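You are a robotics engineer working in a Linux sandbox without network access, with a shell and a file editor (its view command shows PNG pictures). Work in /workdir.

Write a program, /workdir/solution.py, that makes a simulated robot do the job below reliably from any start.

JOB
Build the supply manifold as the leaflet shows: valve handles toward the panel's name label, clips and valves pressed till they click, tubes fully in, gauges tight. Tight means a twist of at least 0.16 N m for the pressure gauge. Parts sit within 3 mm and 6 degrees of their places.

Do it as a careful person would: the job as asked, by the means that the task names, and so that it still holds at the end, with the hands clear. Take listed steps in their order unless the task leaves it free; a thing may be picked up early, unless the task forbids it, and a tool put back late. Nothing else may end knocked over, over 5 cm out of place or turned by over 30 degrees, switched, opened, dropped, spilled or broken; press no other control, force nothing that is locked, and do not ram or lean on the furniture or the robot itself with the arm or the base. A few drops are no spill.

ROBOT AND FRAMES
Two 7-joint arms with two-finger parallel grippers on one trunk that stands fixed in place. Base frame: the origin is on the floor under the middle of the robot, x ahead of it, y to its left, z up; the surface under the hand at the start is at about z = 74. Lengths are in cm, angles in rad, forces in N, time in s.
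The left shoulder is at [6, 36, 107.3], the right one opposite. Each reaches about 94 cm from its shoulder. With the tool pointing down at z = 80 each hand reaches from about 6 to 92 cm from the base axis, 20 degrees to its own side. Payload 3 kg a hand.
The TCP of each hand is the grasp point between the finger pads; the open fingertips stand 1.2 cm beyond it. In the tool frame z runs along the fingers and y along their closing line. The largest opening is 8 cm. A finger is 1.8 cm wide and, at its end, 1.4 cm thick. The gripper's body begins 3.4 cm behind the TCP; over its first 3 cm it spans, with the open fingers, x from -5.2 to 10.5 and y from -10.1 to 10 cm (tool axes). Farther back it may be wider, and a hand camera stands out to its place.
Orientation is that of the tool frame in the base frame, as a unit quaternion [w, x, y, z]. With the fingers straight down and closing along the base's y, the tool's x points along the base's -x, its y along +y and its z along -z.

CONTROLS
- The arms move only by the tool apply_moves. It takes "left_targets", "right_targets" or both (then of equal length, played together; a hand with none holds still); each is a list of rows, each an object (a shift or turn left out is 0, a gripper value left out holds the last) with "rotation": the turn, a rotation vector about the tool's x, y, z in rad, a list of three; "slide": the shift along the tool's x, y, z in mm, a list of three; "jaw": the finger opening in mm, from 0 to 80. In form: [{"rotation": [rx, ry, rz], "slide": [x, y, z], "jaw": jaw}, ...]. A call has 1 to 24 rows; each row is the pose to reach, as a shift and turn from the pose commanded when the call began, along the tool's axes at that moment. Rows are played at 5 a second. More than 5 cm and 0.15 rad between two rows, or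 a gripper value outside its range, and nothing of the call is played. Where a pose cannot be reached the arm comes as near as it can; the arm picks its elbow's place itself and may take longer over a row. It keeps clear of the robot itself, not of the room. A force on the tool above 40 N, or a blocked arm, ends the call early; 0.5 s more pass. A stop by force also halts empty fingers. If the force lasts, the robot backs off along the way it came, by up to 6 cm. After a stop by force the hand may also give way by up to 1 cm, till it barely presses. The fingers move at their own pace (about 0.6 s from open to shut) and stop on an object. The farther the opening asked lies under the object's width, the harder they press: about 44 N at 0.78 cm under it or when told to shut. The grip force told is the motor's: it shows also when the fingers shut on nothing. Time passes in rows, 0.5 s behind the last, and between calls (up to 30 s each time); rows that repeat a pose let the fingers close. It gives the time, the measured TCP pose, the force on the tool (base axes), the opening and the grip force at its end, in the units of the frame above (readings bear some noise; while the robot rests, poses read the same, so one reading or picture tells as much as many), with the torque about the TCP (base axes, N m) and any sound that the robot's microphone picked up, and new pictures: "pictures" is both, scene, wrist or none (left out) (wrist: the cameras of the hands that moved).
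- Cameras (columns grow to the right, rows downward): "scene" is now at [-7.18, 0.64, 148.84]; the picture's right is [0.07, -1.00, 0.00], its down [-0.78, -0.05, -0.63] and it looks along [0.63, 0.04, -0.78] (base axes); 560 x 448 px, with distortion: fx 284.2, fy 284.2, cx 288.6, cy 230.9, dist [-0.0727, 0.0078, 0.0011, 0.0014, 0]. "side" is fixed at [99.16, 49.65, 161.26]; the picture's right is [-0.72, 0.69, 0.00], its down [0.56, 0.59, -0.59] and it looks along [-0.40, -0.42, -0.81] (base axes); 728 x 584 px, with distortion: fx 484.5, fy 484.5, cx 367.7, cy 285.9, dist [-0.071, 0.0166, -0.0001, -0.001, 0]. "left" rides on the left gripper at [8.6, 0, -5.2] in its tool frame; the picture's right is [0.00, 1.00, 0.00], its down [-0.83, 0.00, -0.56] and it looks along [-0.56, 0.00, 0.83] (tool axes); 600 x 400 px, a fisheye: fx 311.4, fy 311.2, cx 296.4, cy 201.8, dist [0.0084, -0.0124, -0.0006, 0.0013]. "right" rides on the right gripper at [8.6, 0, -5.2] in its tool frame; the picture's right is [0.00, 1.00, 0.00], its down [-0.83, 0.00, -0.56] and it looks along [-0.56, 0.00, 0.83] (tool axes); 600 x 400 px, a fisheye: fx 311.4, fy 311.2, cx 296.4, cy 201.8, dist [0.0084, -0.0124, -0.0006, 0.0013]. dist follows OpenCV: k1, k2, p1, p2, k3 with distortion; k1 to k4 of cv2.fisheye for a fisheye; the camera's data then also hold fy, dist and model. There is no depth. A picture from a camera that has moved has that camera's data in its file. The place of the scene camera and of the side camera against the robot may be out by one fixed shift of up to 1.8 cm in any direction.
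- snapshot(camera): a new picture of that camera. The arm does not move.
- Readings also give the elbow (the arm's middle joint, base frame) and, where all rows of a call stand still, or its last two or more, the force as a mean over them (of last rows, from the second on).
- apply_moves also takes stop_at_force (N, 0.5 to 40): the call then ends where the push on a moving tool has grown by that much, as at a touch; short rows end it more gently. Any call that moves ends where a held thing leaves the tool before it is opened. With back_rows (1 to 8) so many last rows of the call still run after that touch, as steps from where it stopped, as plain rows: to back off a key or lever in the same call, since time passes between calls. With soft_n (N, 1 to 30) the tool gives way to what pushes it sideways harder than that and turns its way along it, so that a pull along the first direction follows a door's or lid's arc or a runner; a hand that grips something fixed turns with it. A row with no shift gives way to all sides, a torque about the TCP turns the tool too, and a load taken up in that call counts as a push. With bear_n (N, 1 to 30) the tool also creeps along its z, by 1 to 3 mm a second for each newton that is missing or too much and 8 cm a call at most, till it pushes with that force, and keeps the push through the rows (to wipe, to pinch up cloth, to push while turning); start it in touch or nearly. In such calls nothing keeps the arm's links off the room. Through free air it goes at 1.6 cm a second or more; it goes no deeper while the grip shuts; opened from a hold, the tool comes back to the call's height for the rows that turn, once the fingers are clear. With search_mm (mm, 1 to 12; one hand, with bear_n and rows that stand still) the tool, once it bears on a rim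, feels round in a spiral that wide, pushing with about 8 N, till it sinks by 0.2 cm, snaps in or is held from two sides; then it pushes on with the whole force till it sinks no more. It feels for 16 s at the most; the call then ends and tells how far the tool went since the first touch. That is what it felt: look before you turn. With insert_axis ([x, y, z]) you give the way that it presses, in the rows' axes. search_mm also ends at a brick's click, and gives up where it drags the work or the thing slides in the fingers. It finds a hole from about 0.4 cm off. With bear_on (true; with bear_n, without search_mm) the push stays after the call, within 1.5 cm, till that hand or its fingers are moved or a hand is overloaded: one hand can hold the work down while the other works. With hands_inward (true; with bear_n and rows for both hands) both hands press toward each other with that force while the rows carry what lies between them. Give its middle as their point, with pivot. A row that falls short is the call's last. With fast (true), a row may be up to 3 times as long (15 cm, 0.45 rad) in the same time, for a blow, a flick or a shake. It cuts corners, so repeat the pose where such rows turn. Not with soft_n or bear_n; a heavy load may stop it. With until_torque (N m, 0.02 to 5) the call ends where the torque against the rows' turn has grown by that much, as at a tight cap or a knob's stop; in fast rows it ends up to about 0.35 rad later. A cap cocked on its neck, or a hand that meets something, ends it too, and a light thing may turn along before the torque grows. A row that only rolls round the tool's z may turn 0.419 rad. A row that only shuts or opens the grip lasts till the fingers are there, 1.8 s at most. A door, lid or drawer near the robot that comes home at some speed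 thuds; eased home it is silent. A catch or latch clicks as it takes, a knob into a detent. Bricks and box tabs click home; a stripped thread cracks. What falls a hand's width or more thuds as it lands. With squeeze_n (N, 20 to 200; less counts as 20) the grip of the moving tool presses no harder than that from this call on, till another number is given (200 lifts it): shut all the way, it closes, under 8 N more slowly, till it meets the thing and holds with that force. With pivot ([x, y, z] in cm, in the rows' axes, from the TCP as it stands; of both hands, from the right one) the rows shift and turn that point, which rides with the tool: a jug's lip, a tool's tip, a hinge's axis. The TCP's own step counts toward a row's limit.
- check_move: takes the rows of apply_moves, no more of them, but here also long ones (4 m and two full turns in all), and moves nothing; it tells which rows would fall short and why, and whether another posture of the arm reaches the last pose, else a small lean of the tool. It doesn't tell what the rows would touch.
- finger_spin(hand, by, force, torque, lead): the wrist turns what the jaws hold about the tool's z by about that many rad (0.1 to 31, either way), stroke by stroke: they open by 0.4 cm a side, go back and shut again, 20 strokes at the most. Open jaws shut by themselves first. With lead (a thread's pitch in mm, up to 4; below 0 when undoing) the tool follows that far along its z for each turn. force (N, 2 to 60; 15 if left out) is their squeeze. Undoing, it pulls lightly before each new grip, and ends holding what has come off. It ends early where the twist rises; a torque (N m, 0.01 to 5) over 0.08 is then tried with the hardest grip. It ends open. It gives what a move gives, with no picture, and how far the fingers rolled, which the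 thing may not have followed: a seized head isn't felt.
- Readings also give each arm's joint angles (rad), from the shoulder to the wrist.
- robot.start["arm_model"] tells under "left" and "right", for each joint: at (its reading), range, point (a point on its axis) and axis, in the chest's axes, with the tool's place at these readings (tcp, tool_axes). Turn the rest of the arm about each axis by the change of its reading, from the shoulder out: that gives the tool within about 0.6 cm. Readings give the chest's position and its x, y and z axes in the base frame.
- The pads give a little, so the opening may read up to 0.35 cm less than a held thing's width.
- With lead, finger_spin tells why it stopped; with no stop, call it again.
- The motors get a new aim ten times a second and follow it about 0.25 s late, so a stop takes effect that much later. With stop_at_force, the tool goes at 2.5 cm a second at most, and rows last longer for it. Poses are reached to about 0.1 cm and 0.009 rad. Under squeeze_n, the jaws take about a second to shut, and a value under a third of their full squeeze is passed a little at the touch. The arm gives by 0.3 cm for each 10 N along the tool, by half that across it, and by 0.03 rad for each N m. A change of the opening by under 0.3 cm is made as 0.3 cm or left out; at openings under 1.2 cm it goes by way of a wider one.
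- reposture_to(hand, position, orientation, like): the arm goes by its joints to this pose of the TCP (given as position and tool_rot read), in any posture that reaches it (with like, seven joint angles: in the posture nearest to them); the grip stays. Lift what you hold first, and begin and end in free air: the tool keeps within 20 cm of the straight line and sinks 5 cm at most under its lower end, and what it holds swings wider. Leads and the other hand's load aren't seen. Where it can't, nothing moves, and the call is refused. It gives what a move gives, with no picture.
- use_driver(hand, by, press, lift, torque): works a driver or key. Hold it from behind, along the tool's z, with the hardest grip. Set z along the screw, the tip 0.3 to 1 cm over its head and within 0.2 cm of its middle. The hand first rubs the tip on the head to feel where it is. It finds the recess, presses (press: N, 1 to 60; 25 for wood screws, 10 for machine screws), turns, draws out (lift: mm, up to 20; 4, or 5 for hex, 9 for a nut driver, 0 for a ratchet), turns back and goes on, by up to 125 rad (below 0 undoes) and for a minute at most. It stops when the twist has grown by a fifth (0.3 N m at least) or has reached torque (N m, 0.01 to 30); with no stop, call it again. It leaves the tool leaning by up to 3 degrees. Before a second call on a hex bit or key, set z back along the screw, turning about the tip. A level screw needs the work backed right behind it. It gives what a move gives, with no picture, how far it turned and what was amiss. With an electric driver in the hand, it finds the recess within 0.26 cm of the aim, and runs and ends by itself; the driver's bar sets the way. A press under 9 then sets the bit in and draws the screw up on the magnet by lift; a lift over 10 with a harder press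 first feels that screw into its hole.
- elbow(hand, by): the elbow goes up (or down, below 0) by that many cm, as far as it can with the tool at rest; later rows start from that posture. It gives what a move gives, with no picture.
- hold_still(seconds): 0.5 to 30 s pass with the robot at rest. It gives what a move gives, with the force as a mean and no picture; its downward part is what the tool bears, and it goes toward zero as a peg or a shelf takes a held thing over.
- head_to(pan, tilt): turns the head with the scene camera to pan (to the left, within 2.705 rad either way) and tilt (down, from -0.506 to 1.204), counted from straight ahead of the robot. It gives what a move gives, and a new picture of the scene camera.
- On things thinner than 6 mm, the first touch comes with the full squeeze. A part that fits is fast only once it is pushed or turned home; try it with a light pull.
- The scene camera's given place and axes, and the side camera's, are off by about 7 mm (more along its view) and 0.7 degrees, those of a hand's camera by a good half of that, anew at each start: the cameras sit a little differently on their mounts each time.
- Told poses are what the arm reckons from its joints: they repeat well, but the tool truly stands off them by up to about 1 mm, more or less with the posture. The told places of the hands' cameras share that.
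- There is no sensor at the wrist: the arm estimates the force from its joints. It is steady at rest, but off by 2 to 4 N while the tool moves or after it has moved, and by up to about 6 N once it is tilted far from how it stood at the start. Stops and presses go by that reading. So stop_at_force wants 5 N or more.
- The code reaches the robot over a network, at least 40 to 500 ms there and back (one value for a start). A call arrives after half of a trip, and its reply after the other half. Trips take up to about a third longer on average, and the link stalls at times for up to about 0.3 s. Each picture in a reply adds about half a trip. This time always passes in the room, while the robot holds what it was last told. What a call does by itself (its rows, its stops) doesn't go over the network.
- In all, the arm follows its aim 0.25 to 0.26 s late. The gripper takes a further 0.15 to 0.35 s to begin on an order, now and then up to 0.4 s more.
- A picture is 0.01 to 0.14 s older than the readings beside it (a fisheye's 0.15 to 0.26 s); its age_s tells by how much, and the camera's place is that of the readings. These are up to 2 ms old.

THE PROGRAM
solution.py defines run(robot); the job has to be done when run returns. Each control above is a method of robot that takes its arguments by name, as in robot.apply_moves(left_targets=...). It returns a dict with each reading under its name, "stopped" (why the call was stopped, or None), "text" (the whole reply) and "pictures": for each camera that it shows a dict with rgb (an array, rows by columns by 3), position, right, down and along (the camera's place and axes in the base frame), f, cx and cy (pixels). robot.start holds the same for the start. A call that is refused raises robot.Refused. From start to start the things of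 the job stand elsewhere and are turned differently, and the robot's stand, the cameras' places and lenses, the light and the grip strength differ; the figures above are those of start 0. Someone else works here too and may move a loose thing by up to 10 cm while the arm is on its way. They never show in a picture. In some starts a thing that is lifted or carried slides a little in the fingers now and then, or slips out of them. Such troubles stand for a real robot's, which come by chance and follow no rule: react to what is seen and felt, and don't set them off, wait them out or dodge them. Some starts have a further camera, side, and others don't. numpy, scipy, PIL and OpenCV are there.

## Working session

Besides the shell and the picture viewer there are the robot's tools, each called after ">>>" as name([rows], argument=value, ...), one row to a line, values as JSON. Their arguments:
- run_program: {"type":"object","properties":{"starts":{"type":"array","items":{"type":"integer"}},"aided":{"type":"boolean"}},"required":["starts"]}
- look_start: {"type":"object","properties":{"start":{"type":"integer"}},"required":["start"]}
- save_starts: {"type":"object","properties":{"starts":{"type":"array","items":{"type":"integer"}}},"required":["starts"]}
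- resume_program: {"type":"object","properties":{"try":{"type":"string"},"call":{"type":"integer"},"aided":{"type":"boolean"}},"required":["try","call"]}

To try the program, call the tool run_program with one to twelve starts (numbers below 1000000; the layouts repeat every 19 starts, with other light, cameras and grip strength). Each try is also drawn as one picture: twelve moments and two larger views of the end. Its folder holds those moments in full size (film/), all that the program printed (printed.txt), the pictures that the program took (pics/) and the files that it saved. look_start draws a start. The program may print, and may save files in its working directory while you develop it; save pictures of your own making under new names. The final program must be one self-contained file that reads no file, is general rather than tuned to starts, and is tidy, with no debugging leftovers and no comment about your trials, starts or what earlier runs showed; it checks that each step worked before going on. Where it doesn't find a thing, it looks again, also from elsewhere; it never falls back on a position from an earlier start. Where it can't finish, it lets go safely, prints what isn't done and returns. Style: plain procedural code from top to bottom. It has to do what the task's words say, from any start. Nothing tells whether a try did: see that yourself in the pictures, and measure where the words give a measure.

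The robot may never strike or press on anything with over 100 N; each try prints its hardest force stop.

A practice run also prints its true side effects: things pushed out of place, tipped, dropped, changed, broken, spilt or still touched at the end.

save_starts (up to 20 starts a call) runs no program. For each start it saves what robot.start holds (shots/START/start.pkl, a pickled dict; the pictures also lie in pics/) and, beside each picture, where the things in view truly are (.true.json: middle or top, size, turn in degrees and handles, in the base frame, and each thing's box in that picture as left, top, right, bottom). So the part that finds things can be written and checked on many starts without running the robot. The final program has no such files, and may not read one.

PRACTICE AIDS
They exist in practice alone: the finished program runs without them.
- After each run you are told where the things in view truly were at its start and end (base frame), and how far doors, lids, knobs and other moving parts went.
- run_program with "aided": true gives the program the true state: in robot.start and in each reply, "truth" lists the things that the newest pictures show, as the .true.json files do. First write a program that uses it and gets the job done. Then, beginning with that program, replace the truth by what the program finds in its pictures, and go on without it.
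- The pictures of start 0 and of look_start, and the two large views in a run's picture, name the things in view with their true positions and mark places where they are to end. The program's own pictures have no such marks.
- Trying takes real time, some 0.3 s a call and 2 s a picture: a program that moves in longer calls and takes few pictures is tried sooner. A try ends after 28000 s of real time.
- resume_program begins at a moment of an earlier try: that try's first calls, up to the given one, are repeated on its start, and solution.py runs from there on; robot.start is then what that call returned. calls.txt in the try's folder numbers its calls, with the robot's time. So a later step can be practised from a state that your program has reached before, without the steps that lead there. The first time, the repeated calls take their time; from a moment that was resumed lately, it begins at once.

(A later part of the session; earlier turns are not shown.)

```bash
cd /workdir && cat src/d_move.py src/g_grasp.py
```

```text
# ---------------------------------------------------------------- free space

CELL, CORNER, CELLS = 0.2, np.array([10.0, -90.0]), (600, 900)
MARGINS = (0.1, 0.3, 0.6, 1.0, 2.0)


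def cells_of(points):
    return tuple(np.clip((points[..., axis] - CORNER[axis]) / CELL, 0, CELLS[axis] - 1).astype(int) for axis in (0, 1))


def disc(radius):
    span = np.arange(-math.ceil(radius), math.ceil(radius) + 1)
    return (np.hypot(span[:, None], span) <= radius + 0.01).astype(np.uint8)


def height_map(without=()):
    """The height of everything known to stand on the table."""
    heights = state.ground.copy()
    carried = [hold.thing for hold in state.holds.values()]
    for thing in state.things:
        if not any(thing is other for other in (*without, *carried)):
            points = place(thing.pose, thing.dense)
            np.maximum.at(heights, cells_of(points), points[:, 2].astype(np.float32))
    return heights


def obstacles(without=()):
    """Height maps, widened by each of the margins."""
    heights = height_map(without)
    return [cv2.dilate(heights, disc(margin / CELL)) for margin in MARGINS]


def room_around(maps, poses, points, above=1.0):
    """The widest margin that the points keep at each pose; `above` scales its upright part."""
    room = np.zeros(len(poses))
    for first in range(0, len(poses), 500):
        part = np.float32(poses[first:first + 500, :3])
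        there = (part[..., :3] @ np.float32(points).T + part[..., 3:]).swapaxes(1, 2)
        rows, columns = cells_of(there)
        cells, alive = rows * CELLS[1] + columns, np.arange(len(there))
        for margin, heights in zip(MARGINS, maps):
            alive = alive[(there[alive, :, 2] - heights.take(cells[alive])).min(1) > above * margin + 0.05]
            room[first + alive] = margin
    return room


def link_balls(arm, angles):
    """Centres of balls along the upper arm, the forearm and the wrist."""
    centres = forward(arm, angles)[2]
    upper = [centres[:, 0] + share * (centres[:, 3] - centres[:, 0]) for share in (0.0, 0.5)]
    fore = [centres[:, 3] + share * (centres[:, 5] - centres[:, 3]) for share in np.linspace(0, 1, 6)]
    return np.stack(upper + fore + [centres[:, 6]], 1)


def links_clear(maps, arm, angles):
    under = unit([(math.cos(angle), math.sin(angle), -slope) for slope in (0.3, 1.2) for angle in range(6)] + [-Z])
    points = link_balls(arm, angles)[:, 2:8, None] + 7.5 * under
    return (points[..., 2] > maps[-1][cells_of(points)] + 1.0).all((1, 2))


def arms_apart(arm, angles, other_angles):
    """Rough distance between the arms, hands included."""
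    def balls(which, at):
        hand = place(forward(which, at)[0], [(0, -6, -7), (0, 6, -7), (6, 0, -6), (0, 0, -2)])
        return np.concatenate([link_balls(which, at), hand], 1)
    own, other = balls(arm, angles), balls(OTHER[arm], other_angles)
    radii = np.array([8.5] * 8 + [6.0] * 5)
    return (norm(own[:, :, None] - other[:, None]) - radii[:, None] - radii).min((1, 2))


# ---------------------------------------------------------------- moving

def tool_pose(arm):
    w, x, y, z = state.reply[f"{arm}_tool_rot"]
    return pose(state.reply[f"{arm}_position"], Rotation.from_quat([x, y, z, w]).as_matrix())


def joints(arm):
    return np.array(state.reply[f"{arm}_joint angles"])


def opening(arm):
    return state.reply[f"{arm}_opening"]


def command(control, **arguments):
    try:
        state.reply = getattr(state.robot, control)(**arguments)
    except state.robot.Refused as refusal:
        raise Setback(f"{control} was refused: {refusal}")
    return state.reply


def rows_for(arm, path, jaw=None):
    steps = inverse(tool_pose(arm)) @ path
    grip = {} if jaw is None else {"jaw": float(np.clip(jaw * 10, 0, 80))}
    return [{"rotation": rotation.tolist(), "slide": (step[:3, 3] * 10).tolist(), **grip}
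            for step, rotation in zip(steps, turn_vector(steps))]


def play(arm, path, jaw=None, **options):
    return command("apply_moves", **{f"{arm}_targets": rows_for(arm, np.asarray(path), jaw)}, **options)


def paced(corners, pace):
    """Poses through the corners, at most `pace` cm apart and with a like limit on their turn."""
    distances, angles = gap(corners[:-1], corners[1:])
    marks = np.concatenate([[0], np.cumsum(np.maximum(distances / pace, angles / min(0.125, pace * 0.05)) + 1e-6)])
    path = []
    for mark in np.linspace(0, marks[-1], 1 + math.ceil(marks[-1]))[1:]:
        leg = min(np.searchsorted(marks, mark) - 1, len(corners) - 2)
        path.append(blend(corners[leg], corners[leg + 1], [(mark - marks[leg]) / (marks[leg + 1] - marks[leg])])[0])


def glide(arm, corners, pace=2.0, jaw=None, **options):
    """Moves through the given poses and checks that the tool got there."""
    path = paced(np.concatenate([tool_pose(arm)[None], np.reshape(corners, (-1, 4, 4))]), pace)
    for leg in np.array_split(path, math.ceil(len(path) / 20)):
        reply = play(arm, np.concatenate([leg, leg[-1:]]), jaw, **options)
        if not reply["stopped"] and 0.2 < gap(tool_pose(arm), leg[-1])[0] < 2:
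            reply = play(arm, [leg[-1]] * 2, jaw, **options)
        distance, angle = gap(tool_pose(arm), leg[-1])
        if reply["stopped"] or distance > 0.6 or angle > 0.04:
            raise Setback(f"the {arm} hand did not get to its aim ({reply['stopped'] or 'it fell short'})")


def set_jaws(arm, width, **options):
    play(arm, [tool_pose(arm)] * 5, width, **options)


def carried_points(arm):
    points = [PALM_POINTS[::3], surface(finger_shape(opening(arm)), 1.0)]
    if arm in state.holds:
        hold = state.holds[arm]
        points.append(place(inverse(hold.grasp), hold.thing.points[::2]))
    return np.concatenate(points)


def routes(arm, goal, goal_angles):
    """Ways to the goal, the plainest first: up, across with the wrist's natural turn, and down."""
    start, angles = tool_pose(arm), joints(arm)
    shares = np.linspace(0, 1, 25)[:, None]
    turning = forward(arm, angles + shares * (goal_angles - angles))[0]
    turning[0], turning[-1] = start, goal
    found = []
    for height, inward in itertools.product((0, 88, 93, 98, 104, 111), (0, 8, -10)):
        ends = [np.append(end[:2, 3], max(end[2, 3], height)) for end in (start, goal)]
        line = ends[0] + shares * (ends[1] - ends[0])
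        line += inward * np.sin(math.pi * shares) * unit((state.model[arm].points[0] - line) * [1, 1, 0])
        across = pose(line, turning[:, :3, :3])
        legs = np.linspace(0, 1, 6)
        found.append(np.concatenate([blend(start, across[0], legs), across[1:-1], blend(across[-1], goal, legs)]))
    found = np.array(found)
    return found[np.argsort(gap(found[:, :-1], found[:, 1:])[0].sum(1), kind="stable")]


def plan_travel(arm, goal, maps):
    angles, room = posture(arm, goal[None])
    if room[0] < 0.03:
        return None
    paths = routes(arm, goal, angles[0])
    trails, rooms = follow(arm, joints(arm), paths)
    points, other = carried_points(arm), joints(OTHER[arm])[None]
    for path, trail in zip(paths[rooms > 0.02], trails[rooms > 0.02]):
        fine = paced(path, 1.2)
        kept, apart = room_around(maps, fine, points), arms_apart(arm, trail, other)
        lifting = np.minimum(norm(fine[:, :2, 3] - path[0, :2, 3]) + gap(fine, path[0])[1] * 10,
                             norm(fine[:, :2, 3] - path[-1, :2, 3]) + gap(fine, path[-1])[1] * 10)
        if ((kept >= np.minimum(lifting - 0.2, 2.0)).all() and links_clear(maps, arm, trail).all()
                and apart.min() >= min(3.0, apart[0], apart[-1]) - 0.5):
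            return path
    return None


def straighten_elbow(arm):
    """Gives the arm its elbow-up posture again, with the tool at rest."""
    here = tool_pose(arm)
    angles, room = posture(arm, here[None])
    if room[0] > 0.03 and 0.35 < np.abs(angles[0] - joints(arm)).max() < 2.5:
        x, y, z, w = Rotation.from_matrix(here[:3, :3]).as_quat().tolist()
        command("reposture_to", hand=arm, position=here[:3, 3].tolist(), orientation=[w, x, y, z],
                like=angles[0].tolist())


def rest_pose(arm):
    return shift(36, SIDE[arm] * 38, 110) @ DOWN


def travel(arm, goal, jaw=None):
    """Takes the hand through free air to the goal; the other hand makes way if need be."""
    maps = obstacles()
    path = plan_travel(arm, goal, maps)
    if path is None and gap(tool_pose(OTHER[arm]), rest_pose(OTHER[arm]))[0] > 2:
        aside = plan_travel(OTHER[arm], rest_pose(OTHER[arm]), maps)
        if aside is not None:
            glide(OTHER[arm], aside, 4.0)
            path = plan_travel(arm, goal, maps)
    for height in (100, 110):
        if path is None:
            between = shift(52, SIDE[arm] * 22, height) @ DOWN
            detour = plan_travel(arm, between, maps)
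            if detour is not None:
                glide(arm, detour, 4.0)
                straighten_elbow(arm)
                path = plan_travel(arm, goal, maps)
    if path is None:
        raise Setback(f"no clear way for the {arm} hand")
    glide(arm, path, 3.0 if arm in state.holds else 4.0, jaw)


# ---------------------------------------------------------------- choosing grasps

SLACK = 0.45
WEIGHT = {"header": 6.0, "valve": 1.2, "gauge": 0.8, "tube": 0.1, "clip": 0.1}


def pinches(kind):
    """Where a part may be pinched: poses in its frame whose y is the closing line. Symmetric twins are left out."""
    across, lengthwise = turn(X, math.pi / 2), turn(Z, math.pi / 2)
    if kind == "header":
        return np.concatenate([shift(x=np.array([-0.3, -1.5, 1.0, -3.0, 2.4, -4.5, 4.0, -5.7, 5.4])),
                               shift(x=np.array([-0.3, -5.7, 5.0])) @ across])
    if kind == "clip":
        along = shift(y=np.array([0, 1.2, 2.2]))
        return np.concatenate([shift(x=np.array([0, 0.45, 0.8])), along @ lengthwise, along @ across])
    if kind == "valve":
        return np.concatenate([combinations(shift(z=np.array([0, 0.9, 1.9, 2.5, 2.8])), ROUND[:12]), across[None]])
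    return shift(z=np.array({"gauge": [1.16, -1.2], "tube": [0, 1.5, 2.7]}[kind]))


@functools.lru_cache(None)
def grasps_for(kind):
    """Tool poses in a part's frame at which the pads hold it well, with their widths and costs."""
    depths = {"clip": (0.3, 0.65, 0.85), "header": (0.3, 0.8, 1.3)}.get(kind, (0.3, 0.7))
    skin = surface(shape_of(kind, "red")["solids"], 0.15 if kind != "header" else 0.2)
    found = []
    for tool in combinations(pinches(kind), turn(Y, np.arange(24) * math.pi / 12), shift(z=-np.array(depths))):
        x, y, z = place(inverse(tool), skin).T
        between = (np.abs(x) < 0.9) & (z > -0.55) & (z < 1.2)
        low, high = y[between].min(), y[between].max()
        beyond = np.abs(y - (low + high) / 2) - (high - low) / 2
        in_the_way = (np.abs(x) < 1.1) & (z < 1.4) & (beyond > np.where(z > -0.8, 0.12, 0.3))
        if in_the_way.any() or ((z < -3.15) & (np.abs(x) < 2.5)).any() or ((z < -4.2) & (np.abs(y) < 2)).any():
            continue
        patches = [np.stack([x, z], 1)[between & (np.abs(y - side) < 0.06)] for side in (low, high)]
        first, second = (patch.mean(0) for patch in patches)
        spread = min(np.sqrt(patch.var(0).sum()) for patch in patches)
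        skew = norm(first - second) / (high - low)
        if spread > 0.2 and skew < 0.2 and max(first[1], second[1]) < 0.95:
            tool = tool @ shift(y=(low + high) / 2)
            centre = place(tool, [((first[0] + second[0]) / 2, 0, (first[1] + second[1]) / 2)])[0]
            cost = 0.25 / spread + 6 * skew + 0.04 * WEIGHT[kind] * norm(centre) / spread
            found += [(tool @ flip, high - low, centre, cost) for flip in ROUND[::12]]
    poses, widths, centres, costs = map(np.array, zip(*found))
    return SimpleNamespace(poses=poses, widths=widths, centres=centres, costs=costs)


FINGER_POINTS = surface(finger_shape(0)[3:], 0.3)
FINGER_COSTS, PALM_COSTS = (np.inf, 2.5, 0.8, 0.2, 0.05, 0), (np.inf, 5, 1.3, 0.45, 0.15, 0)


def finger_room(maps, tools, openings):
    """The margin that both open fingers keep."""
    sides = [tools @ flip @ shift(y=openings / 2) for flip in ROUND[::12]]
    return np.minimum(*[room_around(maps, side, FINGER_POINTS, above=0) for side in sides])


def hand_costs(tools, widths, maps, steepest=0.9):
    """For each arm: the cost of having the open hand at each pose, and of the last stretch there along its z."""
    openings = np.minimum(widths + 2 * SLACK, 8)
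    lean = np.arccos(np.clip(-tools[:, 2, 2], -1, 1))
    costs = 1.5 * lean ** 2 + 0.3 * lean + 3 * np.abs(tools[:, 2, 1])
    alive = np.nonzero((lean < steepest) & (np.abs(tools[:, 2, 1]) < 0.55) & (widths > 0))[0]
    for back, share in ((0, 1.0), (2, 0.1), (4, 0.1)):
        there = tools[alive] @ shift(z=-back)
        fingers = np.interp(finger_room(maps, there, openings[alive]), (0, *MARGINS), FINGER_COSTS)
        alive, there, fingers = (part[np.isfinite(fingers)] for part in (alive, there, fingers))
        costs[alive] += share * (fingers + np.interp(room_around(maps, there, PALM_POINTS), (0, *MARGINS), PALM_COSTS))
        alive = alive[np.isfinite(costs[alive])]
    found = {arm: np.full(len(tools), np.inf) for arm in ARMS}
    for arm in ARMS if len(alive) else ():
        found[arm][alive] = costs[alive] + strain(arm, tools[alive], maps)
    return found


def access(thing, where, usable=True, without=()):
    """For each arm, symmetric twin and grasp: the cost of the hand's place, with the part at `where`."""
    grasps, twins = grasps_for(thing.kind), SYMMETRIES[thing.kind]
    found = hand_costs(combinations(where @ twins, grasps.poses), np.tile(grasps.widths * usable, len(twins)),
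                       obstacles([thing, *without]))
    return {arm: costs.reshape(len(twins), -1) for arm, costs in found.items()}


def strain(arm, tools, maps):
    """The cost of reaching poses: it grows toward the joints' ends and across the other arm's side."""
    angles, room = posture(arm, tools)
    reachable = (room > 0.06) & links_clear(maps, arm, angles)
    crossing = np.maximum(0, -SIDE[arm] * tools[:, 1, 3]) / 40
    return np.where(reachable, 0.08 / np.maximum(room, 0.03) + crossing, np.inf)


def mountable(kind):
    """Which grasps can press a part home, or turn it, without twisting it in the fingers."""
    grasps = grasps_for(kind)
    if kind == "header":
        return np.abs(grasps.poses[:, 2, 1]) < 0.1
    centred = norm(grasps.centres[:, :2]) < (0.7 if kind == "valve" else 0.35)
    return centred & (grasps.poses[:, 2, 2] < -0.999) & (grasps.widths > 3) if kind == "gauge" else centred


def hand_balls(tools, widths):
    """Centres and radii of balls that lie within the hands."""
    fingers = np.array([(0, side * y, z) for side in (-1, 1) for y, z in ((0.75, 0.3), (1.4, -1.1), (1.7, -2.5))])
    body = np.array([(0, y, -5.6) for y in range(-8, 9, 2)] + [(0, y, -9) for y in (-7, -2.5, 2.5, 7)]
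                    + [(-3.5, 0, -6.4), (9.3, 0, -6.4)])
    fingers = fingers + np.sign(fingers) * Y * widths[:, None, None] / 2
    centres = np.concatenate([place(tools, fingers), place(tools, body)], 1)
    return np.float32(centres), np.float32([0.4] * 6 + [2.3] * 9 + [3.0] * 4 + [1.8, 1.5])


def hands_apart(giver, giver_width, taker, taker_width):
    """How near two hands come while one takes over from the other; the poses are in the part's frame."""
    nearest = np.inf
    for still, still_width, moving, moving_width in ((giver, giver_width, taker, taker_width),
                                                     (taker, taker_width, giver, giver_width)):
        solids = placed(still, np.concatenate([finger_shape(still_width), PALM]))
        fingers = place(ROUND[::12] @ shift(y=moving_width / 2 + SLACK), FINGER_POINTS[::5]).reshape(-1, 3)
        path = moving @ shift(z=-np.array([0, 1.5, 3.5]))
        nearest = min(nearest, distance_to(solids, place(path, PALM_POINTS[::4])).min(),
                      distance_to(solids, place(path, fingers)).min() + 1.0)
    return nearest


def meeting_pose(holds, maps):
    """A pose of the part, over the table, that both arms reach with their grasps; None if there is none."""
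    first, second = (holds[arm][:3, 2] for arm in ARMS)
    between = frame((0, 0, 0), -(first + second) + 0.01 * holds["left"][:3, 0], second - first)
    chance = np.random.default_rng(0)
    count = 400
    turns = (turn(Z, math.pi / 2 + chance.uniform(-0.7, 0.7, count)) @ turn(Y, chance.uniform(-0.6, 0.6, count))
             @ turn(X, chance.uniform(-1, 1, count) * (1.2 if first @ second > -0.9 else math.pi)))
    spots = np.stack([state.front + chance.uniform(12, 28, count), chance.uniform(-14, 14, count),
                      TABLE + chance.uniform(18, 34, count)], 1)
    poses = moved(turns @ inverse(between), spots)
    costs, angles = 0.05 * (spots[:, 2] - TABLE), {}
    for arm in ARMS:
        tools = poses @ holds[arm]
        angles[arm], room = posture(arm, tools)
        room = np.minimum(room, posture(arm, tools @ shift(z=-6))[1])
        clear = (room > 0.12) & links_clear(maps, arm, angles[arm])
        for back in (0, 6):
            clear[clear] = room_around(maps, tools[clear] @ shift(z=-back), PALM_POINTS[::3], above=1.5) >= 2
        costs = costs + np.where(clear, 0.3 / np.maximum(room, 0.1) + np.maximum(0, tools[:, 2, 2]), np.inf)
    elbows = [link_balls(arm, angles[arm])[:, :8] for arm in ARMS]
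    costs[norm(elbows[0][:, :, None] - elbows[1][:, None]).min((1, 2)) < 22] = np.inf
    return poses[costs.argmin()] if np.isfinite(costs.min()) else None


def best_few(costs, count):
    order = np.argsort(costs, kind="stable")[:count]
    return order[np.isfinite(costs[order])]


def plan_handover(kind, giver, offers, offer_widths, offer_costs, wishes, limit=np.inf):
    """The best way for the other arm to take a part over; `wishes` are the costs of its grasps after that."""
    grasps, twins, maps = grasps_for(kind), SYMMETRIES[kind], obstacles()
    offered, wished = best_few(offer_costs, 250), best_few(wishes, 240 // len(twins))
    if not len(offered) or not len(wished) or offer_costs.min() + wishes.min() > limit:
        return None
    takes = combinations(twins, grasps.poses[wished])
    giving, radii = hand_balls(offers[offered], offer_widths[offered])
    taking = hand_balls(takes, np.tile(grasps.widths[wished], len(twins)) + SLACK)[0]
    rough = np.array([(cdist(balls, taking.reshape(-1, 3)) - radii[:, None]).min(0) for balls in giving])
    rough = (rough.reshape(len(offered), len(takes), -1) - radii).min(2)
    costs = offer_costs[offered, None] + np.tile(wishes[wished], len(twins)) + np.interp(rough, (1.2, 2.6), (1.5, 0))
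    costs[(offers[offered, :3, 2] @ takes[:, :3, 2].T > 0.6) | (rough < 1.2)] = np.inf
    best = None
    for pair in best_few(costs.ravel(), 150):
        one, two = np.unravel_index(pair, costs.shape)
        if costs[one, two] > limit - 0.3:
            break
        offer, wish = offered[one], wished[two % len(wished)]
        room = hands_apart(offers[offer], offer_widths[offer], takes[two], grasps.widths[wish])
        cost = costs[one, two] + (np.interp(room, (1.25, 1.6, 2.2), (1.5, 0.4, 0)) if room > 1.25 else np.inf)
        meeting = meeting_pose({giver: offers[offer], OTHER[giver]: takes[two]}, maps) if cost < limit else None
        if meeting is not None:
            limit = cost
            best = SimpleNamespace(cost=cost, offer=offer, grasp=takes[two], width=grasps.widths[wish],
                                   index=wish, meeting=meeting, room=room)
    return best


def wishes_for(thing, goal, mounting):
    """For each arm and grasp, the cost of bringing a part to its goal."""
    found = access(thing, goal, mountable(thing.kind) if mounting else True)
    return {arm: (2 if mounting else 1) * costs.min(0) + grasps_for(thing.kind).costs for arm, costs in found.items()}


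def plan_pick(kind, picks, wishes):
    """The arm and the grasp with which to pick a part up, with a handover only where that is needed."""
    grasps, plans = grasps_for(kind), []
    for arm, costs in picks.items():
        twin, index = np.unravel_index((costs + wishes[arm]).argmin(), costs.shape)
        plans.append((costs[twin, index] + wishes[arm][index], arm, twin, index, None))
    for arm, costs in picks.items():
        limit = min(plan[0] for plan in plans) - HANDOVER_COST
        way = plan_handover(kind, arm, grasps.poses, grasps.widths, costs.min(0) + grasps.costs, wishes[OTHER[arm]], limit)
        if way:
            plans.append((way.cost + HANDOVER_COST, arm, costs[:, way.offer].argmin(), way.offer, way))
    cost, arm, twin, index, way = min(plans, key=lambda plan: plan[0])
    return SimpleNamespace(cost=cost, arm=arm, grasp=SYMMETRIES[kind][twin] @ grasps.poses[index],
                           width=grasps.widths[index], way=way)


HANDOVER_COST, DETOUR_COST = 3.5, 3.0


def parking_poses(thing, turns):
    """Poses at which a part, turned one of these ways, could be set down on level ground; the roomiest first."""
    heights = height_map([thing])
    highest, lowest = cv2.dilate(heights, disc(6)), cv2.erode(heights, disc(6))
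    spots = np.stack(np.meshgrid(state.front + np.arange(6, 50, 1.5), np.arange(state.right + 8, state.left - 8, 1.5)), -1)
    spots = np.pad(spots.reshape(-1, 2), ((0, 0), (0, 1)))
    tall, low = (ndimage.distance_transform_edt(heights < TABLE + level)[cells_of(spots)] * CELL for level in (4.5, 1.5))
    reach = norm(spots[:, None, :2] - [model.points[0, :2] for model in state.model.values()])
    costs = (0.5 * np.maximum(13 - tall, 0) + 0.5 * np.maximum(7 - low, 0) + 0.2 * np.maximum(reach.min(1) - 66, 0)
             + 0.015 * reach.max(1) + 0.3 * np.maximum(state.front + 11 - spots[:, 0], 0))
    poses = []
    for turned in combinations(ROUND[::3], turns):
        points = place(turned, thing.points)
        cells = cells_of(spots[:, None] + points[::1 + len(points) // 60])
        level = (highest[cells].max(1) - lowest[cells].min(1) < 0.05) & (heights[cells_of(spots)] < TABLE + 1)
        level &= spots[:, 0] + points[:, 0].min() > state.front + 3
        poses.append((moved(turned, spots + Z * (heights[cells_of(spots)] - points[:, 2].min())[:, None])[level], costs[level]))
    poses, costs = map(np.concatenate, zip(*poses))
    order = np.argsort(costs + np.random.default_rng(0).uniform(0, 0.05, len(costs)))
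    return poses[order], costs[order]


def lying_turn(thing, where):
    """How a part that is turned like `where` comes to lie on level ground; a valve rolls onto its handle."""
    turned = levelled(thing, where)
    if thing.kind == "valve" and abs(turned[2, 2]) < 0.5:
        rolls = turned @ turn(Z, np.arange(0, 1.8, 0.02)[:, None] * [1, -1]).reshape(-1, 4, 4)
        return rolls[np.abs(rolls[:, 2, 1] - 0.36).argsort(kind="stable")[:4].min()]
    return turned


def plan_parking(thing, picks, wishes=None, away_from=None):
    """A pick and a free place for a part, from which it can go on as wished."""
    upright = [np.eye(4)] if wishes else []
    poses, costs = parking_poses(thing, [lying_turn(thing, thing.pose)] + upright)
    if away_from is not None:
        costs = costs + np.maximum(17 - norm(poses[:, :2, 3] - away_from[:2]), 0)
    best = SimpleNamespace(cost=np.inf)
    for _ in range(14 if any(np.isfinite(cost).any() for cost in picks.values()) and len(poses) else 0):
        spot, crowding = poses[costs.argmin()], costs.min()
        near = norm(poses[:, :2, 3] - spot[:2, 3]) < 9
        costs = costs + near * (0.3 + 1.2 * (np.abs(poses[:, 2, :3] - spot[2, :3]).max(1) < 0.1) + 9 * (gap(poses, spot)[1] < 0.3))
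        onward = plan_pick(thing.kind, access(thing, spot), wishes).cost if wishes else 0.3 * crowding
        if onward < best.cost:
            plan = plan_pick(thing.kind, picks, wishes_for(thing, spot, False))
            plan.cost, plan.thing, plan.goal, plan.mounting = plan.cost + onward + DETOUR_COST, thing, spot, False
            best = min(best, plan, key=lambda plan: plan.cost)
        if best.cost < 14 - 6 * (not wishes):
            break
    return best


def plan_clearing(thing, wishes):
    """A plan to set aside a loose part that stands in the hand's way to this one."""
    near = [other for other in neighbours(thing, state.things, 6) if other.kind in PARTS and not other.mounted]
    near = sorted(near, key=lambda other: norm(other.pose[:2, 3] - thing.pose[:2, 3]) - other.pose[2, 3])[:5]
    best = SimpleNamespace(cost=np.inf)
    for count in (1, 2, 3):
        gains = [(min((costs + grasps_for(thing.kind).costs + np.minimum(wishes[arm], 5)).min() for arm, costs
                      in access(thing, thing.pose, without=group).items()), group)
                 for group in itertools.combinations(near, count) if best.cost > 4 + 6 * count]
        for onward, group in sorted(gains, key=lambda gain: gain[0])[:2]:
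            for blocker in group if onward + 5 * count < best.cost else ():
                plan = plan_parking(blocker, access(blocker, blocker.pose), away_from=thing.pose[:3, 3])
                plan.cost += onward + 5 * (count - 1)
                best = min(best, plan, key=lambda plan: plan.cost)
    return best


def plan_step(candidates, seat):
    """The next pick toward getting one of the candidates onto the seat: straight there, or to a free place first."""
    wishes = wishes_for(candidates[0], seat, True)
    picks, plans = [access(thing, thing.pose) for thing in candidates], []
    for thing, own in zip(candidates, picks):
        plan = plan_pick(thing.kind, own, wishes)
        plan.thing, plan.goal, plan.mounting = thing, seat, True
        plans.append(plan)
    for thing, own in zip(candidates, picks):
        if min(plan.cost for plan in plans) > (9 if plans[-1].cost > 14 or len(plans) == len(picks) else 14):
            plans.append(plan_parking(thing, own, wishes))
    for thing in candidates:
        if min(plan.cost for plan in plans) > (14 if len(plans) > 2 * len(picks) else 10):
            plans.append(plan_clearing(thing, wishes))
    return min(plans, key=lambda plan: plan.cost)
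```

```bash
cd /workdir && cat src/e_see.py
```

```text
# ---------------------------------------------------------------- pictures

def camera_pose(view):
    return view.told @ state.mount[view.camera] @ view.nudge


def project(view, points, camera=None):
    """Pixel columns and rows of points in the base frame."""
    camera = camera_pose(view) if camera is None else camera
    x, y, z = np.moveaxis(((points - camera[:3, 3]) @ camera[:3, :3]).astype(np.float32), -1, 0)
    k = view.lens["dist"]
    if view.lens["model"] == "fisheye":
        radius = np.sqrt(x * x + y * y) + 1e-9
        angle = np.arctan2(radius, z)
        square = angle * angle
        scale = angle * (1 + square * (k[0] + square * (k[1] + square * (k[2] + square * k[3])))) / radius
    else:
        z = np.maximum(z, 1e-3)
        square = np.minimum((x * x + y * y) / (z * z), 2.0)
        scale = (1 + square * (k[0] + square * (k[1] + square * k[4]))) / z
    return view.lens["cx"] + view.lens["f"] * scale * x, view.lens["cy"] + view.lens["fy"] * scale * y


def sample(image, columns, rows):
    """The image's values at a two-dimensional array of places; 0 outside."""
    return cv2.remap(image, columns.astype(np.float32), rows.astype(np.float32), cv2.INTER_LINEAR)


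def pixel_rays(view, columns, rows):
    """Rays of a hand camera through pixels, in the camera's axes."""
    pixels = np.stack([columns, rows], -1)
    flat = (pixels - [view.lens["cx"], view.lens["cy"]]) / [view.lens["f"], view.lens["fy"]]
    angles = np.linspace(0, 1.4, 50)
    bent = angles * (1 + sum(k * angles ** (2 * power + 2) for power, k in enumerate(view.lens["dist"])))
    angle = np.interp(norm(flat), bent, angles)[..., None]
    return np.concatenate([unit(flat) * np.sin(angle), np.cos(angle)], -1)


TABLE_GREEN = np.array([92.0, 107.0, 91.0])
SHADES = {"green": [(62, 72, 60), (80, 92, 78), (95, 110, 94), (103, 119, 102)],
          "wood": [(98, 74, 47), (128, 98, 64), (156, 122, 84), (163, 129, 89), (173, 139, 98), (190, 152, 108)],
          "brass": [(67, 58, 21), (85, 50, 10), (115, 67, 15), (122, 76, 22), (129, 83, 28), (137, 94, 36),
                    (170, 126, 55), (213, 168, 81), (236, 204, 109), (258, 255, 185)],
          "copper": [(110, 46, 6), (133, 63, 18), (139, 73, 30), (184, 109, 57)],
          "red": [(70, 11, 7), (97, 35, 21), (126, 35, 24), (106, 53, 35), (141, 47, 37), (156, 69, 62), (211, 140, 134)],
          "blue": [(8, 20, 47), (44, 43, 55), (38, 47, 73), (73, 59, 62), (43, 67, 120), (59, 78, 125), (142, 154, 188)],
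          "black": [(16, 16, 14), (31, 22, 15), (45, 22, 4), (39, 36, 32), (68, 66, 65)],
          "white": [(180, 173, 163), (213, 204, 193), (250, 238, 222)]}


def hue_space(colours):
    """Colours as brightness and two tints, scaled so that 1 is a slight difference."""
    total = colours.sum(-1) + 45
    red, green, blue = np.moveaxis(colours, -1, 0)
    return np.stack([5 * np.log(total), 55 * (red - green) / total, 40 * (green - blue) / total], -1)


@functools.lru_cache(None)
def colour_table():
    """For each colour, in steps of 4, how much it looks like each material."""
    colours = hue_space(4 * np.indices((80, 80, 80), np.float32).reshape(3, -1).T + 2)
    likeness = [sum((1 + ((colours - shade) ** 2).sum(1) / 5) ** -4 for shade in hue_space(np.float32(SHADES[name])))
                for name in COLOURS[:-1]]
    likeness = np.stack(likeness + [np.full(len(colours), 0.004, np.float32)], 1)
    return np.round(255 * likeness / likeness.sum(1, keepdims=True)).astype(np.uint8)


def white_balance(pictures):
    """The gains that give the table its usual green."""
    pixels = np.concatenate([cv2.blur(rgb, (5, 5))[::4, ::4].reshape(-1, 3) for rgb in pictures]).astype(float)
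    red, green, blue = pixels.T
    return TABLE_GREEN / np.median(pixels[(green > 1.04 * red) & (green > blue) & (green < 1.5 * red)], 0)


def read_colours(view):
    """Gives a view its balanced light and its materials' shares; the hands are blanked out."""
    balanced = (view.rgb * state.gain[view.camera]).astype(np.float32)
    view.light = cv2.GaussianBlur(balanced ** 2, (0, 0), 0.7)
    view.shares = colour_table()[np.minimum(cv2.GaussianBlur(balanced, (0, 0), 0.7) / 4, 79).astype(int) @ [6400, 80, 1]]
    view.valid = np.ones(view.rgb.shape[:2], np.uint8)
    if view.camera in ARMS:
        height, width = view.valid.shape
        rays = pixel_rays(view, *np.meshgrid(np.arange(1.5, width, 4), np.arange(1.5, height, 4))).reshape(-1, 3)
        camera = camera_pose(view)
        free = (cast(view.hands, camera[:3, 3], rays @ camera[:3, :3].T)[1] < 0) & (rays[:, 2] > math.cos(1.04))
        view.valid = cv2.resize(free.reshape(-1, width // 4).astype(np.uint8), (width, height), cv2.INTER_NEAREST)
    view.shares *= view.valid[..., None]


def new_view(camera, picture, hands):
    told = frame(picture["position"], picture["along"], picture["right"])
    return SimpleNamespace(camera=camera, told=told, nudge=np.eye(4), lens=picture, rgb=picture["rgb"], hands=hands)


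def hand_solids(tool, width, own):
    solids = np.concatenate([finger_shape(width), PALM[:1] if own else PALM])
    return placed(tool, solids, 0.1 if own else 0.4)


# ---------------------------------------------------------------- fitting shapes to edges in the pictures

def outline(thing, eye):
    """Points on the outlines of a thing's solids as seen from the eye, their outward normals and their solids."""
    eye = place(inverse(thing.pose), [eye])[0]
    samples, owners = thing.rims
    sight = samples[:, 0] - eye
    turning = (samples[:, 2] * sight).sum(1) * (samples[:, 3] * sight).sum(1) < 0
    samples, normals = samples[turning], unit(np.cross(sight, samples[:, 1]))[turning]
    normals *= np.sign((normals * (samples[:, 2] + samples[:, 3])).sum(1))[:, None]
    points, normals, owners = [samples[:, 0]], [normals], [owners[turning]]
    for index in np.nonzero(thing.solids["round"] & (thing.solids["half"][:, 2] > 0.1))[0]:
        where, (radius, _, half) = thing.solids["pose"][index], thing.solids["half"][index]
        x, y, _ = (eye - where[:3, 3]) @ where[:3, :3]
        angles = math.atan2(y, x) + np.array([-1, 1]) * math.acos(radius / max(math.hypot(x, y), radius))
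        count = math.ceil(2 * half / thing.spacing)
        out = np.repeat(np.cos(angles)[:, None] * X + np.sin(angles)[:, None] * Y, count, 0)
        along = np.tile((2 * np.arange(count) + 1) / count - 1, 2)[:, None] * half * Z
        points.append(place(where, radius * out + along))
        normals.append(out @ where[:3, :3].T)
        owners.append(np.full(2 * count, index))
    return place(thing.pose, np.concatenate(points)), np.concatenate(normals) @ thing.pose[:3, :3].T, np.concatenate(owners)


def in_sight(view, points):
    return sample(view.valid, *project(view, points[None]))[0] > 0


def scenery(things):
    """The solids of the things and of the table, and the index of each thing's first solid."""
    solids = [placed(thing.pose, thing.solids) for thing in things] + [state.table]
    return np.concatenate(solids), np.cumsum([0] + [len(own) for own in solids])


def expected_edges(view, things, solids, firsts):
    """The borders between materials that the things should show in a view."""
    eye = camera_pose(view)[:3, 3]
    outlines = [outline(thing, eye) for thing in things]
    points, normals, owners = (np.concatenate(part) for part in zip(*outlines))
    which = np.repeat(np.arange(len(things)), [len(part[0]) for part in outlines])
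    owners = owners + firsts[which]
    pixel = norm(points - eye) / view.lens["f"]
    keep = in_sight(view, points + 4 * pixel[:, None] * normals) & in_sight(view, points - 4 * pixel[:, None] * normals)
    points, normals, owners, which, pixel = (part[keep] for part in (points, normals, owners, which, pixel))
    aside = 1.3 * pixel[:, None] * normals
    depth, first = cast(solids, eye, unit(np.concatenate([points - aside, points + aside]) - eye))
    (_, depth), (inner, outer) = depth.reshape(2, -1), first.reshape(2, -1)
    inside, outside = solids["colour"][owners], np.where(outer < 0, len(COLOURS) - 1, solids["colour"][outer])
    keep = (inner == owners) & (inside != outside) & (inside < len(COLOURS) - 1) & (depth > norm(points - eye) - 0.5)
    spacing = np.array([thing.spacing for thing in things])[which]
    edges = dict(points=points, normals=normals, which=which, owners=owners, pixel=pixel, inside=inside,
                 outside=outside, worth=np.minimum(spacing / pixel / 6, 1.0))
    return SimpleNamespace(view=view, **{name: part[keep] for name, part in edges.items()})


def find_edges(edges, reach):
    """Looks across each expected border for the real one: its offset in pixels, and how clear it is."""
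    view, steps, every = edges.view, np.arange(-reach - 3, reach + 4), np.arange(len(edges.points))
    columns, rows = project(view, edges.points[:, None] + steps[:, None] * (edges.pixel[:, None] * edges.normals)[:, None])
    light = sample(view.light, columns, rows)
    height, width = view.valid.shape
    spots = np.clip(np.rint(rows).astype(int), 0, height - 1), np.clip(np.rint(columns).astype(int), 0, width - 1)
    inside, outside = (view.shares[(*spots, colour[:, None])] / 255 for colour in (edges.inside, edges.outside))
    outside[edges.outside == len(COLOURS) - 1] = 0.7
    count = 2 * reach + 1
    before = np.maximum(inside[:, :count], inside[:, 1:count + 1])
    after = 1 - np.minimum(inside[:, 5:-1], inside[:, 6:])
    fitting = before * after * (0.4 + 0.6 * np.maximum(outside[:, 5:-1], outside[:, 6:])) * view.valid[spots][:, 6:]
    change = norm(light[:, 3:-1] - light[:, 1:-3])
    peak, contrast = change[:, 1:-1], change[:, 1:-1] / np.sqrt(4 * light[:, 3:-3].mean(2) + 100)
    clear = fitting * (peak >= change[:, :-2]) * (peak > change[:, 2:]) * contrast / (contrast + 10)
    best = (clear * np.sqrt(contrast) * np.exp(-(steps[3:-3] / reach) ** 2)).argmax(1)
    left, middle, right = (change[every, best + step] for step in range(3))
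    edges.offsets = best - reach + np.clip(0.5 * (right - left) / np.maximum(2 * middle - left - right, 1e-6), -1, 1)
    edges.clear = clear[every, best]


def small_move(step):
    return moved(spin(step[3:]), step[:3])


def move_vector(step):
    return np.concatenate([step[:3, 3], turn_vector(step)])


def prior(thing, expected, about, spreads):
    """The belief that a thing is at a pose, give or take shifts and turns along the axes of the pose `about`."""
    seen = inverse(about) @ expected
    turned = seen[:3, :3]
    carry = np.block([[turned, np.cross(seen[:3, 3], turned.T).T], [np.zeros((3, 3)), turned]])
    return thing, expected, carry.T @ np.diag(1 / np.square(spreads)) @ carry


def refine(views, things, others=(), reaches=(6, 4, 3, 2), priors=(), calibrate=False):
    """Moves the things till their outlines lie on the pictures' edges; gives the edges of the last round.

    Each view may give a little, as the arm's reckoning does; with `calibrate`, the cameras' places on their
    mounts are fitted as well.
    """
    first_view, first_mount = 6 * len(things), 6 * (len(things) + len(views))
    size, found = first_mount + 6 * len(ARMS), []
    for reach in reaches:
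        solids, firsts = scenery([*things, *others])
        found = [expected_edges(view, things, solids, firsts) for view in views]
        slopes, measured = [], [edges for edges in found if len(edges.points)]
        for edges in measured:
            find_edges(edges, reach)
            number, camera = [view is edges.view for view in views].index(True), camera_pose(edges.view)
            slope = np.zeros((len(edges.points), size), np.float32)
            for index, thing in enumerate(things):
                own = edges.which == index
                slope[own, 6 * index:6 * index + 6] = leverage(thing.pose, edges.points[own], edges.normals[own])
            shake = -leverage(camera, edges.points, edges.normals)
            slope[:, first_view + 6 * number:][:, :6] = shake
            if calibrate:
                slope[:, first_mount + 6 * ARMS.index(edges.view.camera):][:, :6] = shake
            slopes.append(slope / edges.pixel[:, None].astype(np.float32))
        if not slopes:
            break
        spreads = [[1.5] * 3 + [0.4] * 3] * len(things) + [VIEW_SPREAD] * len(views) + [MOUNT_SPREAD] * len(ARMS)
        strayed = [np.zeros(6)] * len(things) + [move_vector(view.nudge) for view in views]
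        strayed += [move_vector(state.mount[arm]) * calibrate for arm in ARMS]
        blocks = [np.diag(1 / np.square(spread)) for spread in spreads]
        for thing, expected, block in priors:
            index = [thing is other for other in things].index(True)
            blocks[index], strayed[index] = block, move_vector(inverse(expected) @ thing.pose)
        stiffness, strayed = block_diag(*blocks), np.concatenate(strayed)
        slope, offsets = np.concatenate(slopes), np.concatenate([edges.offsets for edges in measured])
        trust, step = np.concatenate([edges.clear * edges.worth for edges in measured]) / 0.5 ** 2, np.zeros(size)
        for scale in (reach, reach / 2, reach / 3):
            weighted = slope * (trust / (1 + ((offsets - slope @ step) / scale) ** 2) ** 2)[:, None].astype(np.float32)
            step = np.linalg.solve(weighted.T @ slope + stiffness, weighted.T @ offsets - stiffness @ strayed)
        for edges, slope in zip(measured, slopes):
            edges.offsets = edges.offsets - slope @ step
        moves = [small_move(part) for part in step.reshape(-1, 6)]
        for thing, move in zip(things, moves):
            thing.pose = thing.pose @ move
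        for view, move in zip(views, moves[len(things):]):
            view.nudge = view.nudge @ move
        for arm, move in zip(ARMS, moves[-2:]):
            state.mount[arm] = state.mount[arm] @ move
    return [edges for edges in found if len(edges.points)]


VIEW_SPREAD = [0.03] * 3 + [0.001] * 3
MOUNT_SPREAD = [0.4] * 3 + [0.008] * 3


def leverage(where, points, normals):
    """How far points go along their normals for small shifts and turns about a pose's own axes."""
    points, normals = (points - where[:3, 3]) @ where[:3, :3], normals @ where[:3, :3]
    return np.concatenate([normals, np.cross(points, normals)], 1)


def support(found, index=0):
    """The share of a thing's expected borders that the pictures show, and how much border was expected."""
    seen = expected = 0.0
    for edges in found:
        own = edges.which == index
        seen += (edges.worth * np.minimum(edges.clear / 0.4, 1) / (1 + (edges.offsets / 1.3) ** 4))[own].sum()
        expected += edges.worth[own].sum()
    return seen / (expected + 1), expected
```

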